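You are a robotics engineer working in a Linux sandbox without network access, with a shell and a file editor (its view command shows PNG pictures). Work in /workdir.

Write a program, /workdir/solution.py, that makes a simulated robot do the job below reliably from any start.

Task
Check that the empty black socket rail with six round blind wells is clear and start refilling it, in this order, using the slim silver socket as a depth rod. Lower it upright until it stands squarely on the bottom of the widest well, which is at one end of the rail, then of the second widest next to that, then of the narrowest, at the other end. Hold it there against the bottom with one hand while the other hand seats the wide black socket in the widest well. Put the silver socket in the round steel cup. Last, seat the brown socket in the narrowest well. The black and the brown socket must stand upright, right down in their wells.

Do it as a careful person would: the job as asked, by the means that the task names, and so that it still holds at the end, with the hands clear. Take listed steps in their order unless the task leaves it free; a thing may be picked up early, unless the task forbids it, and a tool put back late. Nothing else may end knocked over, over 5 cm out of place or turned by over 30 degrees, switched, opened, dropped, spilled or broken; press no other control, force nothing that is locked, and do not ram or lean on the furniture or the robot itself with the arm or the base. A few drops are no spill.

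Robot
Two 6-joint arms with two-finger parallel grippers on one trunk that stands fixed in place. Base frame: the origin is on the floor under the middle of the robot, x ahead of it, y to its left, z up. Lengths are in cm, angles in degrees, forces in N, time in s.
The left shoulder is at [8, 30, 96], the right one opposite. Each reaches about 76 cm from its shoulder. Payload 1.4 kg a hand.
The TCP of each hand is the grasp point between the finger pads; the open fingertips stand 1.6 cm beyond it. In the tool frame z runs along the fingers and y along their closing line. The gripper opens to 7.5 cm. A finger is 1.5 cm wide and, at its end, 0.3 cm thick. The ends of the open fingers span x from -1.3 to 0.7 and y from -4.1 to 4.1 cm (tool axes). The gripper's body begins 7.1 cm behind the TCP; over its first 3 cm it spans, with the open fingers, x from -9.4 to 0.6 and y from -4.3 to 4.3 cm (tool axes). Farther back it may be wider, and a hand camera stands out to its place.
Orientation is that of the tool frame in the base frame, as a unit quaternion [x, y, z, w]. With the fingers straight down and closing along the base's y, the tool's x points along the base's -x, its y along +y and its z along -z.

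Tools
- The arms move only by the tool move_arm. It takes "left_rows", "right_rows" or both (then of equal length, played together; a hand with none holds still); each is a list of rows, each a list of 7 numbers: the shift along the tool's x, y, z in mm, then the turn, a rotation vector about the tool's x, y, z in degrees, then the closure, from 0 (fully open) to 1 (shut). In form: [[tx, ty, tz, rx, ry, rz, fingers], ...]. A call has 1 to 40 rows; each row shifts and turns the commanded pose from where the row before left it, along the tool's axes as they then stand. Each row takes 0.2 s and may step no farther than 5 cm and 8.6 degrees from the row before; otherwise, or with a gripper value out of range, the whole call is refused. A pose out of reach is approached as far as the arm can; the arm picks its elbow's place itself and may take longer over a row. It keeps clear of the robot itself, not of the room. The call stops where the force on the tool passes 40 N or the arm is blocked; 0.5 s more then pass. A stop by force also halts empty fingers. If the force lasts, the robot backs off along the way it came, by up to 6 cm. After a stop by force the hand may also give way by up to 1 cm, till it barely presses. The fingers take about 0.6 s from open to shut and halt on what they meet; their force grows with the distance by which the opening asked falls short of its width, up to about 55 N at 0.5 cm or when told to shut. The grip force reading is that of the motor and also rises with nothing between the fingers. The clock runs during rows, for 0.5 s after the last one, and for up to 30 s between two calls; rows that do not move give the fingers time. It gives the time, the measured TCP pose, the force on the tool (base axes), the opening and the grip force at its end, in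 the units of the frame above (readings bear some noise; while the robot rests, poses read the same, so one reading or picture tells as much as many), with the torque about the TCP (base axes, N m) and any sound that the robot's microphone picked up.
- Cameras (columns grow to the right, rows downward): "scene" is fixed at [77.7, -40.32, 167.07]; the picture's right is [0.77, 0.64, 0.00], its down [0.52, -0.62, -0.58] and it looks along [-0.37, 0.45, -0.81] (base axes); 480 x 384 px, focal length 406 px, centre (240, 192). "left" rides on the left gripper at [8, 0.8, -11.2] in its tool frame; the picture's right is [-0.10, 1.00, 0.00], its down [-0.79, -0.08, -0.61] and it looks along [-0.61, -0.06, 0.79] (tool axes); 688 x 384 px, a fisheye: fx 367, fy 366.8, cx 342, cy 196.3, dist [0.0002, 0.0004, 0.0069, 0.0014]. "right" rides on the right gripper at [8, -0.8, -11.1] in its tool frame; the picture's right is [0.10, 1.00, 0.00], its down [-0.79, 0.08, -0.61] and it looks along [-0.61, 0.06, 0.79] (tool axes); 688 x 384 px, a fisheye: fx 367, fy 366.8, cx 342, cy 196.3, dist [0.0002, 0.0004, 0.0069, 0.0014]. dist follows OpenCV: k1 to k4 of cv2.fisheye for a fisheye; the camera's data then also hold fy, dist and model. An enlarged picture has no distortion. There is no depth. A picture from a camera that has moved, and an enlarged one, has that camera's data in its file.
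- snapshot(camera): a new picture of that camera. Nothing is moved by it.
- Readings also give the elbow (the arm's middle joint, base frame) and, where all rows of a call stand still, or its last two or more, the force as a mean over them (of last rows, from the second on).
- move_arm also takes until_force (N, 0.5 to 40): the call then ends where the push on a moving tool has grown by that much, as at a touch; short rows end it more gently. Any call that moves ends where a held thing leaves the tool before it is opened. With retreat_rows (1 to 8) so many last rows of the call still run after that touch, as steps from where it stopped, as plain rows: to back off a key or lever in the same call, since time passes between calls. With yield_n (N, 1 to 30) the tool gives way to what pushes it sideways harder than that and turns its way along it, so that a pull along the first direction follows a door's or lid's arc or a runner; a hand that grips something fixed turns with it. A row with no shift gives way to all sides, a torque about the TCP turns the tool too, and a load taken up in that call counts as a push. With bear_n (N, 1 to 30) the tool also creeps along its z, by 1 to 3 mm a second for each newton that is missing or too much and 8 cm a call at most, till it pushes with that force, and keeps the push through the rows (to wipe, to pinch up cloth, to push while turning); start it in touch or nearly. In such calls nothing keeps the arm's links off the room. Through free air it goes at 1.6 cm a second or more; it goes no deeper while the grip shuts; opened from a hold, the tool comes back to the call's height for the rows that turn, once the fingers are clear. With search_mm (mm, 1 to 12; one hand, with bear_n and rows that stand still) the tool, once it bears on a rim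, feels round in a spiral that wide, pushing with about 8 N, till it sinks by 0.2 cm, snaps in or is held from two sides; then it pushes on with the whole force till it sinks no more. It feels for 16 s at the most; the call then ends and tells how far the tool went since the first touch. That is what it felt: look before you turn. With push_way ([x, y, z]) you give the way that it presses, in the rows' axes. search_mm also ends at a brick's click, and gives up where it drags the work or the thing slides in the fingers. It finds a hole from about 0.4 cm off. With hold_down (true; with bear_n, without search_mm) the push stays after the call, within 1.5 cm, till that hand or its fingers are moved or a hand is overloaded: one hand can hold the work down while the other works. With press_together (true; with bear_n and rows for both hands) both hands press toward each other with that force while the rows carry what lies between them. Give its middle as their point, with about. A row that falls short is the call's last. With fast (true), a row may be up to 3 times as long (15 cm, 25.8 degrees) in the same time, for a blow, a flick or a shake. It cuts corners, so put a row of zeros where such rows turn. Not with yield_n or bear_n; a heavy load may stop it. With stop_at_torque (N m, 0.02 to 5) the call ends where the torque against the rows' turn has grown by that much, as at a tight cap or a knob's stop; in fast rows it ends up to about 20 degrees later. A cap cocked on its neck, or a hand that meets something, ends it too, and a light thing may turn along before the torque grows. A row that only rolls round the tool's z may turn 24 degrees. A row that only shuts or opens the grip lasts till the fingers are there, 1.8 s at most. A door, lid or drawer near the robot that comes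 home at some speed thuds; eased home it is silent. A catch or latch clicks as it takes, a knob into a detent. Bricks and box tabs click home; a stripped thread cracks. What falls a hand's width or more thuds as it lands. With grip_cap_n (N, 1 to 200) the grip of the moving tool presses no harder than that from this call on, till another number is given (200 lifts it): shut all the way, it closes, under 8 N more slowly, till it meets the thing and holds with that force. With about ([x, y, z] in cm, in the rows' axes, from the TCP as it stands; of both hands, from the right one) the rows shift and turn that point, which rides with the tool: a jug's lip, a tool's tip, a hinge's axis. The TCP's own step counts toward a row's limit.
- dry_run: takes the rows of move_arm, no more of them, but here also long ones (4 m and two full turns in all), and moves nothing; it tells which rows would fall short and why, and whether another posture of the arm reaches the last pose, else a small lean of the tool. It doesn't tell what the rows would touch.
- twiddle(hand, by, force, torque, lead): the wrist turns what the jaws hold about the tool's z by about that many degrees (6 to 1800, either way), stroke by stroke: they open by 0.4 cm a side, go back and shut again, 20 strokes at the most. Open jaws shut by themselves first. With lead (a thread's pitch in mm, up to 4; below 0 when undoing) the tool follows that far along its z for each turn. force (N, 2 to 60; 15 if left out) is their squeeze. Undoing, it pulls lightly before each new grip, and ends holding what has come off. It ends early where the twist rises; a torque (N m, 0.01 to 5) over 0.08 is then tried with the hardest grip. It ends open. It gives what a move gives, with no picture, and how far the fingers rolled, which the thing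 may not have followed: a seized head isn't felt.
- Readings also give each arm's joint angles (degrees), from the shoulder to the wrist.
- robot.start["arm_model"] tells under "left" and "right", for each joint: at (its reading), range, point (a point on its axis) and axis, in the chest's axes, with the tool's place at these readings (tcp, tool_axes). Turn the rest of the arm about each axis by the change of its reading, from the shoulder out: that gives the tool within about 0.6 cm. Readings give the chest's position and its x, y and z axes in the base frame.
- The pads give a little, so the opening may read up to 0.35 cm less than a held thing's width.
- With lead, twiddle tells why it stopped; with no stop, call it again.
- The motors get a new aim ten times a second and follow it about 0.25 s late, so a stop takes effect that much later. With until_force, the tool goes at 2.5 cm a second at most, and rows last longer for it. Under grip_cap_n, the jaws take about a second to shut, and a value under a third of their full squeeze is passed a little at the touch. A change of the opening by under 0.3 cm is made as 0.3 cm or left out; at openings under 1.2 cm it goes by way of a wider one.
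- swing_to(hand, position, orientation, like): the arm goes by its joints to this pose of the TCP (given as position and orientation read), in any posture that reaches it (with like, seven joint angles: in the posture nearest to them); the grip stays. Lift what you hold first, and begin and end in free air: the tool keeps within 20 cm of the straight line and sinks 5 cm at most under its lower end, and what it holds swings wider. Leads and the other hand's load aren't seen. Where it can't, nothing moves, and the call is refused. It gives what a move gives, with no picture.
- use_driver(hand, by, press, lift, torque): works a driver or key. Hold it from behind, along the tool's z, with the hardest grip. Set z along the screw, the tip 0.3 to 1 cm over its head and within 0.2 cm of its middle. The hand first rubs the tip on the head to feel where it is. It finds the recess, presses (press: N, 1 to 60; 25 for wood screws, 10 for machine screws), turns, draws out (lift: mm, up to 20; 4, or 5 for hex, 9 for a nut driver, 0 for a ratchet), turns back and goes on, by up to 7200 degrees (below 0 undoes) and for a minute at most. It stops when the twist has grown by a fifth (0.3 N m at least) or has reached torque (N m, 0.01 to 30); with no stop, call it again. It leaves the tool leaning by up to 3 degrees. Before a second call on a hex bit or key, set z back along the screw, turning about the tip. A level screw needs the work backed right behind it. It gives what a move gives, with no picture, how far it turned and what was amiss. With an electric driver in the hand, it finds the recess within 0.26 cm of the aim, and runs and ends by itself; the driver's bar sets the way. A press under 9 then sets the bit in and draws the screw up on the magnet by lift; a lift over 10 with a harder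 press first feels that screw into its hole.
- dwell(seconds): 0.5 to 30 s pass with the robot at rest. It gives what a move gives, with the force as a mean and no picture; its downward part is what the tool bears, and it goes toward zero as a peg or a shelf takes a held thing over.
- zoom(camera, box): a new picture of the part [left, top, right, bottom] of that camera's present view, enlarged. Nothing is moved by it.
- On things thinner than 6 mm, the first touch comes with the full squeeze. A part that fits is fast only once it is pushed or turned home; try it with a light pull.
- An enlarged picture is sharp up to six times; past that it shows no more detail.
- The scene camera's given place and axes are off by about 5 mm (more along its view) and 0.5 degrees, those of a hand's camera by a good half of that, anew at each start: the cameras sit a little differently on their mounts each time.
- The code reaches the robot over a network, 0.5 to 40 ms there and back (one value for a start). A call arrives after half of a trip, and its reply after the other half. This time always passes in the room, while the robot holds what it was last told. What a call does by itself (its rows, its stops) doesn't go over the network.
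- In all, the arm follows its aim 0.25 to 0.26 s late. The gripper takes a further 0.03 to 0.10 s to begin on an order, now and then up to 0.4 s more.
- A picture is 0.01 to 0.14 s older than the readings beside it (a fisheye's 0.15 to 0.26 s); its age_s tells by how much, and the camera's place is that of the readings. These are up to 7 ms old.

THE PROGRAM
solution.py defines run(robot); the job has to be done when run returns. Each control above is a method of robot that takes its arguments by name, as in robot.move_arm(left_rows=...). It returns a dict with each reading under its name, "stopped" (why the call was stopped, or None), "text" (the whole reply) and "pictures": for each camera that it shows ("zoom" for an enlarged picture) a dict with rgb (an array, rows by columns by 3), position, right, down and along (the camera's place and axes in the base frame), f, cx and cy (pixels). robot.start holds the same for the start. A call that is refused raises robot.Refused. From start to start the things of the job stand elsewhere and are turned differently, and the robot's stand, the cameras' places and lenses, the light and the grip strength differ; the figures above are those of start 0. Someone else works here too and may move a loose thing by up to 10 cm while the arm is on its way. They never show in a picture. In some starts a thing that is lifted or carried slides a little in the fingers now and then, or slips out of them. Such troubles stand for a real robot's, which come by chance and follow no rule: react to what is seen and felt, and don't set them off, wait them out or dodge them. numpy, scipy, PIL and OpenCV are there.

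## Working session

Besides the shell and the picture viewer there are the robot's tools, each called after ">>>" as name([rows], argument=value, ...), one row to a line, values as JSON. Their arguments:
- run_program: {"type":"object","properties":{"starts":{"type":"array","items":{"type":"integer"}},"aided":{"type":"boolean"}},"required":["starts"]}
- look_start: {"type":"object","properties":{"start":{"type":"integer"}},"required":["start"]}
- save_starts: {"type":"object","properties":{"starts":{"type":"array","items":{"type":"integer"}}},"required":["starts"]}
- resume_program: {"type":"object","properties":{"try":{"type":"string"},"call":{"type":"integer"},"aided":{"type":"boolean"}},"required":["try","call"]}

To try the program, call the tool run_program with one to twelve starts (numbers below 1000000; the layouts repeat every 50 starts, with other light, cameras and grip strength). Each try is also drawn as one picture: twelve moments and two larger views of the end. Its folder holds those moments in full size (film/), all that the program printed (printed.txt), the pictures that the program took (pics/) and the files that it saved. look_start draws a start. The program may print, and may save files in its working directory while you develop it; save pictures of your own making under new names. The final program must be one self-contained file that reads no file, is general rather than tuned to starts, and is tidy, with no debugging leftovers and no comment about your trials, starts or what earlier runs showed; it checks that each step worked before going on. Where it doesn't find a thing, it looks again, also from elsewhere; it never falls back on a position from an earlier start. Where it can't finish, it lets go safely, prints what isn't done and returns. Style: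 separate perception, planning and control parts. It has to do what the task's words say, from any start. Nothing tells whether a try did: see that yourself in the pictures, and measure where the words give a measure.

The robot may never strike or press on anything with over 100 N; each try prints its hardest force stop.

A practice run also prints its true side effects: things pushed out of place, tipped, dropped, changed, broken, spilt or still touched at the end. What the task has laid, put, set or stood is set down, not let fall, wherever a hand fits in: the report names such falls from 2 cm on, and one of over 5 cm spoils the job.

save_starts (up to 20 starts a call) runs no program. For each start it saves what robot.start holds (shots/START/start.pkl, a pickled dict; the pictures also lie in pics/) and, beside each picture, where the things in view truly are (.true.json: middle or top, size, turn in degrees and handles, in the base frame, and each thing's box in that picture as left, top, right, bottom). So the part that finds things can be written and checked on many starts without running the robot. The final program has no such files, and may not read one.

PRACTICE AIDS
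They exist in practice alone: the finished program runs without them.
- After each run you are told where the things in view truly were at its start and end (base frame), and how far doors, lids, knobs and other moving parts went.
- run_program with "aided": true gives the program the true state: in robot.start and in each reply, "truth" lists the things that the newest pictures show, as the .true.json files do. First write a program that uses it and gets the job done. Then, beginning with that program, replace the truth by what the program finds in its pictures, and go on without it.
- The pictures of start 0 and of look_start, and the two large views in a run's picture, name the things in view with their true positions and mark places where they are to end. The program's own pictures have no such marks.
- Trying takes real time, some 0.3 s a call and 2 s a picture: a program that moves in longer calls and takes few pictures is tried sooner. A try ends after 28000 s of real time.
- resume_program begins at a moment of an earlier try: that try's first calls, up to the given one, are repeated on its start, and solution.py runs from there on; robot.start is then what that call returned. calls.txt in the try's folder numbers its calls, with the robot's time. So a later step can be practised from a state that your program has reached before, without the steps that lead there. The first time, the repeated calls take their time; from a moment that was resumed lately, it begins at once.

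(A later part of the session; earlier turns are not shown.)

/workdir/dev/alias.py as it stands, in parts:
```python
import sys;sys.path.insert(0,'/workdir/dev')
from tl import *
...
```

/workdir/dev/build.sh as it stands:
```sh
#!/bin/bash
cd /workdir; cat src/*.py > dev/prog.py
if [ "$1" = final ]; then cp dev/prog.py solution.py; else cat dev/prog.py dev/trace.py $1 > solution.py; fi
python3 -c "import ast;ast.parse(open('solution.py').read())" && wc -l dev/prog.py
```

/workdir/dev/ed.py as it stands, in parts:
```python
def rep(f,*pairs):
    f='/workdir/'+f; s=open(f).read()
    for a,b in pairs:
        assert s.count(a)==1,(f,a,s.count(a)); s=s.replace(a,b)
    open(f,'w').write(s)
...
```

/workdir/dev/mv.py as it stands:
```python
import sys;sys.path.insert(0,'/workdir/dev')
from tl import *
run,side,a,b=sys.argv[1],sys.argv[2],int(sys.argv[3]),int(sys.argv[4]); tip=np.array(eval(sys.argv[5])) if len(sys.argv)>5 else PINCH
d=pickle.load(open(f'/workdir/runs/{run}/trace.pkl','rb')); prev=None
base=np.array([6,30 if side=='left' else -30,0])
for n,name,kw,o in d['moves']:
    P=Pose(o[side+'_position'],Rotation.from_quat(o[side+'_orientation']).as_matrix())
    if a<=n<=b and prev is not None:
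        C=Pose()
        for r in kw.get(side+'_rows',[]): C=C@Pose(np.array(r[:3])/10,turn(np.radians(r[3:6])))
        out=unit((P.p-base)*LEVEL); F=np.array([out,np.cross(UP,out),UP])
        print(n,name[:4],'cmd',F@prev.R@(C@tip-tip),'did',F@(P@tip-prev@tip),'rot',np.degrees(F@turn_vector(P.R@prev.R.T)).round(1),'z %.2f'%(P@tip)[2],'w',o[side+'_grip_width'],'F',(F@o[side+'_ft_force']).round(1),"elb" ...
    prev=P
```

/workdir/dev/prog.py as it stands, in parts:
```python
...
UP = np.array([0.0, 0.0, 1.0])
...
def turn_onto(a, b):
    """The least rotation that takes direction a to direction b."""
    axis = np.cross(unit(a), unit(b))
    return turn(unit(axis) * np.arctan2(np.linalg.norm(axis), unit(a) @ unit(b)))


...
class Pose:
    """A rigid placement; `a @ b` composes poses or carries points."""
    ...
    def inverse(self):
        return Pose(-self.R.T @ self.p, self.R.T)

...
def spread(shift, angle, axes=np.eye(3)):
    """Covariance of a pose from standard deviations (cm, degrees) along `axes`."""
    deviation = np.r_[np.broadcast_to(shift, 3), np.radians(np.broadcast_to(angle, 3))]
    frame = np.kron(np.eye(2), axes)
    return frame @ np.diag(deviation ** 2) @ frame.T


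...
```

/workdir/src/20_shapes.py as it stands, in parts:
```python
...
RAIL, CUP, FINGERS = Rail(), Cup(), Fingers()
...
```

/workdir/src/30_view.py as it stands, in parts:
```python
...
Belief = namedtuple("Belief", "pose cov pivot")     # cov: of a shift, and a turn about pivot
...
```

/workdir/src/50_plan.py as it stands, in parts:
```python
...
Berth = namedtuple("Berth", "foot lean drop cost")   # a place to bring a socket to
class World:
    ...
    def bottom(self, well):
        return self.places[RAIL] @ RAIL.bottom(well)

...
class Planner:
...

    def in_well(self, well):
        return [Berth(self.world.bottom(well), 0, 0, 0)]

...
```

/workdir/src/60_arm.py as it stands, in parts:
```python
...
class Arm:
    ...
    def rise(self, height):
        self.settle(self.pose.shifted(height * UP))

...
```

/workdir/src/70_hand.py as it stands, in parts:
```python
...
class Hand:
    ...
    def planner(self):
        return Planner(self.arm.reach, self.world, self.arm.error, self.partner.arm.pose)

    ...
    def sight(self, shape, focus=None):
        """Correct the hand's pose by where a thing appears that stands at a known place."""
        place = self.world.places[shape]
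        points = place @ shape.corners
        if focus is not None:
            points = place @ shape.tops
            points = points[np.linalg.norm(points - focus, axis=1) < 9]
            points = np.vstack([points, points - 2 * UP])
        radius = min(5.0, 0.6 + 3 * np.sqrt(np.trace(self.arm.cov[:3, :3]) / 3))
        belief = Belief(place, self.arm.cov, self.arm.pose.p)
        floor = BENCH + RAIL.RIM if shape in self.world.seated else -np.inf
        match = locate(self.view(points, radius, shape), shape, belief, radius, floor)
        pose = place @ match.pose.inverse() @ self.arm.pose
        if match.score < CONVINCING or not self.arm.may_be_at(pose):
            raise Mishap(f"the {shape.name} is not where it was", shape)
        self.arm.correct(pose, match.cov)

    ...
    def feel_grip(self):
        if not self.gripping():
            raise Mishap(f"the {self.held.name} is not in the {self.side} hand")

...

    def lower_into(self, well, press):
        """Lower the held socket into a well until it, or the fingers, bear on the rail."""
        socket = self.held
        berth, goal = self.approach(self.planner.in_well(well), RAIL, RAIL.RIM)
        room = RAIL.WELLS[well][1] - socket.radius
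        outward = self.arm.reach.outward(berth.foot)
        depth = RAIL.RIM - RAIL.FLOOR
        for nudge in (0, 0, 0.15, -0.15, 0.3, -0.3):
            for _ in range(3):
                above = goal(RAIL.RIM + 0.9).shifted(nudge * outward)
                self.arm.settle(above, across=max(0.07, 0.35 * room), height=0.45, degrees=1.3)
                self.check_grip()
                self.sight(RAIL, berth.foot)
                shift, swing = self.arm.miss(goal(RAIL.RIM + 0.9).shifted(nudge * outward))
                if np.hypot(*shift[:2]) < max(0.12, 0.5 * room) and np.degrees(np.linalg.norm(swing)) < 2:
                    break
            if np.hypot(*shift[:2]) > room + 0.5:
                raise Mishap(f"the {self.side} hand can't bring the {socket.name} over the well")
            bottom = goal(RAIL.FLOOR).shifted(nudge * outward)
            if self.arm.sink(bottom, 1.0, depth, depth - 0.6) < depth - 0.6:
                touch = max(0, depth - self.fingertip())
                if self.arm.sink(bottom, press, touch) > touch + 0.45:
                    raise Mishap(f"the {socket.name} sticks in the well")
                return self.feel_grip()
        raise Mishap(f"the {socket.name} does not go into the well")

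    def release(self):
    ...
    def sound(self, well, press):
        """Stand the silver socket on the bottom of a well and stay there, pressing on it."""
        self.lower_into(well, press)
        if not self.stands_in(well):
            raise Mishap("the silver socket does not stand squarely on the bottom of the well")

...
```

```bash
cd /workdir && python3 dev/mv.py 018_start19 left 219 290 "(1.52,0.01,2.33)" 2>&1 | cut -c1-150
```

```text
219 move cmd [ 0.01  0.18 -0.31] did [0.05 0.11 0.04] rot [ 0.  -0.2 -0. ] z 90.51 w 3.0 F [-1.  -0.5 -0.4] elb 57.6 
220 move cmd [-0.03  0.09 -0.34] did [0.19 0.07 0.03] rot [-0.1 -0.5  0. ] z 90.54 w 3.0 F [ 2.3 -0.6  0.2] elb 57.9 
221 move cmd [-0.19  0.03 -0.35] did [-0.36  0.05 -1.06] rot [ 0.   0.7 -0. ] z 89.48 w 3.0 F [-1.7 -1.5 -1.5] elb 59.8 
222 move cmd [ 0.14 -0.01  0.38] did [ 0.2  -0.01  0.6 ] rot [-0.  -0.4 -0. ] z 90.07 w 3.0 F [-4.6 -0.9 -2.5] elb 58.7 
225 move cmd [ 0.01  0.01 -0.35] did [0.01 0.   0.  ] rot [0. 0. 0.] z 90.07 w 3.0 F [-2.6 -0.  -1.6] elb 58.7 
226 move cmd [ 0.    0.01 -0.35] did [0.09 0.02 0.07] rot [ 0.  -0.2 -0. ] z 90.15 w 3.0 F [ 1.8  0.1 -1. ] elb 58.5 
227 move cmd [-0.07 -0.01 -0.35] did [ 0.06  0.01 -0.03] rot [-0.  -0.2  0.1] z 90.12 w 3.0 F [2.6 0.  1.6] elb 58.6 
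228 move cmd [-0.12 -0.02 -0.35] did [-0.06 -0.01 -0.44] rot [-0.1  0.3  0. ] z 89.68 w 3.0 F [-1.4  0.2  0.1] elb 59.1 
229 move cmd [-0.06 -0.01 -0.35] did [ 0.04  0.02 -0.04] rot [ 0.  -0.1 -0. ] z 89.65 w 3.0 F [0.6 0.1 0.7] elb 59.2 
230 move cmd [-0.09 -0.03 -0.35] did [-0.24 -0.02 -0.54] rot [0.2 0.5 0.2] z 89.11 w 3.0 F [-6.4 -0.2  0.4] elb 59.9 
231 move cmd [ 0.1  -0.01 -0.35] did [ 0.03  0.08 -0.14] rot [0.  0.  0.2] z 88.97 w 3.0 F [-4.   0.4  0.8] elb 59.9 
232 move cmd [ 0.08 -0.08 -0.35] did [ 0.13 -0.07 -0.01] rot [ 0.  -0.2  0. ] z 88.96 w 3.0 F [-2.4 -0.7  1.2] elb 60.0 
233 move cmd [-0.02 -0.02 -0.35] did [ 0.25  0.   -0.01] rot [-0.  -0.8 -0.2] z 88.95 w 3.0 F [-0.6  0.7  2.8] elb 60.5 
234 move cmd [-0.22 -0.02 -0.35] did [ 0.14  0.01 -0.02] rot [-0.  -0.4 -0.1] z 88.92 w 3.0 F [0.4 0.4 1.5] elb 60.8 
235 move cmd [0.02 0.13 1.22] did [-0.22  0.02  0.06] rot [-0.   0.7  0.1] z 88.98 w 3.0 F [-6.6 -0.6 -1.4] elb 60.3 
236 move cmd [-0.16 -0.04  0.73] did [-0.01 -0.04  0.05] rot [0. 0. 0.] z 89.03 w 3.0 F [-0.6 -0.8 -2.1] elb 60.3 
237 move cmd [-0.16 -0.01  0.69] did [-0.63 -0.02 -0.35] rot [ 0.   1.8 -0.1] z 88.68 w 3.0 F [-1.4 -0.1 -1.7] elb 60.1 
238 move cmd [ 0.49 -0.    1.32] did [0.22 0.03 1.31] rot [-0.2 -0.4  0.3] z 89.99 w 3.0 F [-11.8   0.4  -4.1] elb 57.6 
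239 move cmd [ 0.19 -0.03 -0.01] did [ 0.21 -0.02  0.43] rot [ 0.1 -0.7 -0. ] z 90.42 w 3.0 F [-4.1 -0.3 -2.3] elb 57.1 
242 move cmd [-0.21 -0.05 -0.27] did [-0.09 -0.02 -0.39] rot [-0.1  0.2 -0.1] z 90.02 w 3.0 F [ 5.7 -0.1  0.1] elb 57.8 
243 move cmd [-0.12 -0.03  0.01] did [-0.09  0.   -0.27] rot [0.1 0.2 0.1] z 89.75 w 3.0 F [ 6.7 -0.4 -0.4] elb 58.3 
246 move cmd [-0.04 -0.05 -0.35] did [-0.13 -0.01 -0.53] rot [-0.1 -0.  -0.1] z 89.22 w 3.0 F [ 7.4 -0.2 -1. ] elb 60.0 
247 move cmd [ 0.06 -0.04 -0.35] did [ 0.19 -0.06 -0.05] rot [-0.  -0.9  0. ] z 89.17 w 3.0 F [ 7.3 -0.7 -0.3] elb 61.2 
248 move cmd [-0.09  0.01 -0.35] did [ 0.02  0.02 -0.03] rot [0. 0. 0.] z 89.14 w 3.0 F [ 4.   0.4 -0.4] elb 61.3 
249 move cmd [-0.1  -0.01 -0.35] did [ 0.11 -0.03 -0.04] rot [-0.  -0.6 -0. ] z 89.10 w 3.0 F [ 1.7  0.2 -1.7] elb 62.1 
250 move cmd [-0.19  0.02 -0.35] did [ 0.01  0.03 -0.03] rot [ 0.1 -0.1  0.2] z 89.07 w 3.0 F [ 3.1 -0.1 -0.3] elb 62.4 
251 move cmd [0.28 0.02 1.25] did [-0.23 -0.01  0.07] rot [-0.1  0.7 -0.1] z 89.14 w 3.0 F [-0.3 -0.  -1.8] elb 61.7 
252 move cmd [ 0.15 -0.    0.66] did [0.1  0.1  1.05] rot [0.1 0.2 0.1] z 90.18 w 3.0 F [-3.4  0.5 -2.6] elb 59.3 
253 move cmd [ 0.05 -0.08 -0.  ] did [-0.02 -0.1   0.02] rot [-0.1 -0.  -0.1] z 90.20 w 3.0 F [-3.9 -0.3 -2.6] elb 59.3 
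254 move cmd [ 0.06  0.   -0.  ] did [ 0.08 -0.    0.15] rot [ 0.  -0.2 -0. ] z 90.36 w 3.0 F [-4.7 -0.9 -1.2] elb 59.1 
257 move cmd [-0.06 -0.03 -0.35] did [-0.05 -0.01  0.02] rot [0. 0. 0.] z 90.38 w 3.0 F [-3.8 -0.3 -2. ] elb 58.9 
258 move cmd [-0.02 -0.03 -0.35] did [ 0.   -0.02 -0.03] rot [-0.   0.2  0. ] z 90.34 w 3.0 F [-2.6 -0.7 -1.4] elb 58.9 
259 move cmd [-0.02 -0.01 -0.35] did [ 0.03 -0.   -0.08] rot [-0.1  0.2 -0.1] z 90.26 w 3.0 F [-7.4  0.5 -1.3] elb 58.5 
260 move cmd [-0.04 -0.01 -0.35] did [ 0.07  0.04 -0.01] rot [ 0.  -0.3 -0. ] z 90.25 w 3.0 F [-2.4 -0.5  0.5] elb 58.5 
261 move cmd [-0.1  -0.04 -0.35] did [-0.06 -0.1  -0.35] rot [-0.   0.3  0. ] z 89.90 w 3.0 F [ 1.1 -0.   1. ] elb 58.8 
262 move cmd [-0.05  0.04 -0.35] did [-0.13  0.   -0.49] rot [0.1 0.3 0.1] z 89.41 w 3.0 F [ 0.7 -0.2  0.7] elb 59.8 
263 move cmd [ 0.05  0.04 -0.35] did [ 0.06  0.   -0.17] rot [-0.1 -0.2 -0.1] z 89.24 w 3.0 F [ 0.4 -0.1  0.2] elb 60.2 
264 move cmd [ 0.    0.03 -0.35] did [ 0.18  0.05 -0.2 ] rot [ 0.  -0.5  0.1] z 89.04 w 3.0 F [-3.4  1.6  0. ] elb 60.6 
265 move cmd [-0.13 -0.01 -0.35] did [ 0.12 -0.05 -0.04] rot [ 0.1 -0.4  0. ] z 88.99 w 3.0 F [-3.2  0.1  0.2] elb 60.9 
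266 move cmd [-0.23  0.04 -0.35] did [ 0.26 -0.01  0.01] rot [-0.1 -0.8 -0.1] z 89.00 w 3.0 F [ 4.5 -0.1  1.7] elb 61.5 
267 move cmd [-0.43  0.04 -0.36] did [-0.05  0.04 -0.02] rot [0.1 0.1 0.1] z 88.98 w 3.0 F [ 0.2 -0.8  1.5] elb 61.4 
268 move cmd [-0.38  0.01 -0.37] did [-0.01 -0.04  0.01] rot [-0.2 -0.   0. ] z 88.99 w 3.0 F [5.9 0.1 1.3] elb 61.8 
269 move cmd [ 1.12 -0.07  1.4 ] did [ 0.03 -0.02  0.03] rot [ 0.1 -0.1  0.1] z 89.02 w 3.0 F [-7.   0.6 -1.4] elb 61.8 
270 move cmd [-0.83  0.07  1.  ] did [-1.27  0.06 -0.36] rot [-0.1  3.9 -0.1] z 88.66 w 3.0 F [-4.  -0.5 -2.5] elb 59.9 
271 move cmd [0.49 0.01 1.36] did [0.31 0.03 0.68] rot [ 0.  -0.8 -0.1] z 89.35 w 3.0 F [ 4.2  0.6 -1.1] elb 59.1 
272 move cmd [ 0.14 -0.02  0.47] did [ 0.1  -0.04  0.47] rot [ 0.  -0.2  0. ] z 89.82 w 3.0 F [-1.5  0.1 -3.1] elb 58.2 
275 move cmd [-0.2   0.08  0.01] did [-0.25  0.01 -0.37] rot [0. 0. 0.] z 89.45 w 3.0 F [-5.9 -0.1 -2.9] elb 60.3 
276 move cmd [0.03 0.07 0.39] did [0.02 0.13 0.15] rot [-0.  -0.2  0.1] z 89.60 w 3.0 F [ 4.7  0.3 -3.1] elb 60.3 
279 move cmd [-0.01  0.06 -0.35] did [0.08 0.06 0.13] rot [ 0.  -0.6  0.4] z 89.73 w 3.0 F [ 7.6 -0.6  0.1] elb 61.1 
280 move cmd [-0.07  0.01 -0.35] did [-0.14  0.02 -0.44] rot [ 0.1 -0.2 -0.1] z 89.30 w 3.0 F [ 6.8  0.1 -1.7] elb 63.1 
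281 move cmd [ 0.04 -0.   -0.35] did [ 0.04 -0.06 -0.11] rot [-0.1 -0.2 -0.1] z 89.19 w 3.0 F [ 8.  -0.8 -0.1] elb 63.4 
282 move cmd [ 0.01  0.04 -0.35] did [ 0.02  0.04 -0.25] rot [-0.2 -0.2  0.3] z 88.94 w 3.0 F [ 7.2  0.3 -1.2] elb 64.2 
283 move cmd [-0.    0.01 -0.35] did [ 0.05 -0.01 -0.03] rot [ 0.1 -0.1  0. ] z 88.92 w 3.0 F [ 5.1  0.6 -1.2] elb 64.4 
284 move cmd [-0.05  0.02 -0.35] did [-0.1  -0.   -0.24] rot [ 0.   0.2 -0.1] z 88.67 w 3.0 F [-2.5 -0.1 -2.3] elb 64.7 
285 move cmd [ 0.04  0.02 -0.35] did [ 0.01  0.03 -0.01] rot [0. 0. 0.] z 88.66 w 3.0 F [-3.1  0.   0. ] elb 64.7 
286 move cmd [ 0.03 -0.   -0.35] did [ 0.09 -0.03  0.03] rot [-0.1 -0.2 -0.1] z 88.70 w 3.0 F [-2.  -0.7  0.2] elb 64.8 
287 move cmd [-0.04  0.02 -0.35] did [-0.    0.   -0.24] rot [-0.   0.   0.3] z 88.46 w 3.0 F [-4.1 -0.2 -0.4] elb 64.7 
288 move cmd [-0.04  0.02 -0.35] did [ 0.06  0.04 -0.04] rot [ 0.  -0.2 -0. ] z 88.42 w 3.0 F [ 0.7 -0.7  0.5] elb 65.0 
289 move cmd [-0.08 -0.02 -0.35] did [-0.01 -0.   -0.1 ] rot [ 0.1  0.  -0.1] z 88.32 w 3.0 F [-0.4  0.6  0.2] elb 65.0 
290 move cmd [ 0.12 -0.    0.56] did [ 0.01  0.02 -0.01] rot [-0.1 -0.   0.2] z 88.31 w 3.0 F [-2.9 -0.5  0. ] elb 65.1 
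```

```bash
cd /workdir && cat dev/ed.py && cat > /tmp/e.py <<'E'
import sys; sys.path.insert(0,'/workdir/dev')
from ed import *
rep('src/70_hand.py',
("""        belief = Belief(place, self.arm.cov, self.arm.pose.p)
""","""        belief = Belief(place, self.arm.cov + spread(0.1, 0.3), self.arm.pose.p)
"""),
("""        pose = place @ match.pose.inverse() @ self.arm.pose
""","""        seen = match.pose if shape is RAIL else Pose(match.pose.p, turn_onto(UP, match.pose.axis) @ place.R)
        pose = place @ seen.inverse() @ self.arm.pose
"""),
("""    def lower_into(self, well, press):
""","""    def lower_into(self, well, press, lean=0):
"""),
("self.planner.in_well(well), RAIL, RAIL.RIM)","self.planner.in_well(well, lean), RAIL, RAIL.RIM)"),
("""                return self.feel_grip()
""","""                return self.feel_grip()
            self.arm.rise(1.5)
"""),
("""        self.lower_into(well, press)
        if not""","""        self.lower_into(well, press, lean=-self.arm.NOD)     # the hand tips back as it presses
        if not"""))
rep('src/50_plan.py',
("""    def in_well(self, well):
        return [Berth(self.world.bottom(well), 0, 0, 0)]""","""    def in_well(self, well, lean=0):
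        return [Berth(self.world.bottom(well), lean, 0, 0)]"""))
E
python3 /tmp/e.py && dev/build.sh
```

```text
def rep(f,*pairs):
    f='/workdir/'+f; s=open(f).read()
    for a,b in pairs:
        assert s.count(a)==1,(f,a,s.count(a)); s=s.replace(a,b)
    open(f,'w').write(s)
def between(f,a,b,new):
    f='/workdir/'+f; s=open(f).read(); i=s.index(a); j=s.index(b,i); open(f,'w').write(s[:i]+new+s[j:])
1389 dev/prog.py
```

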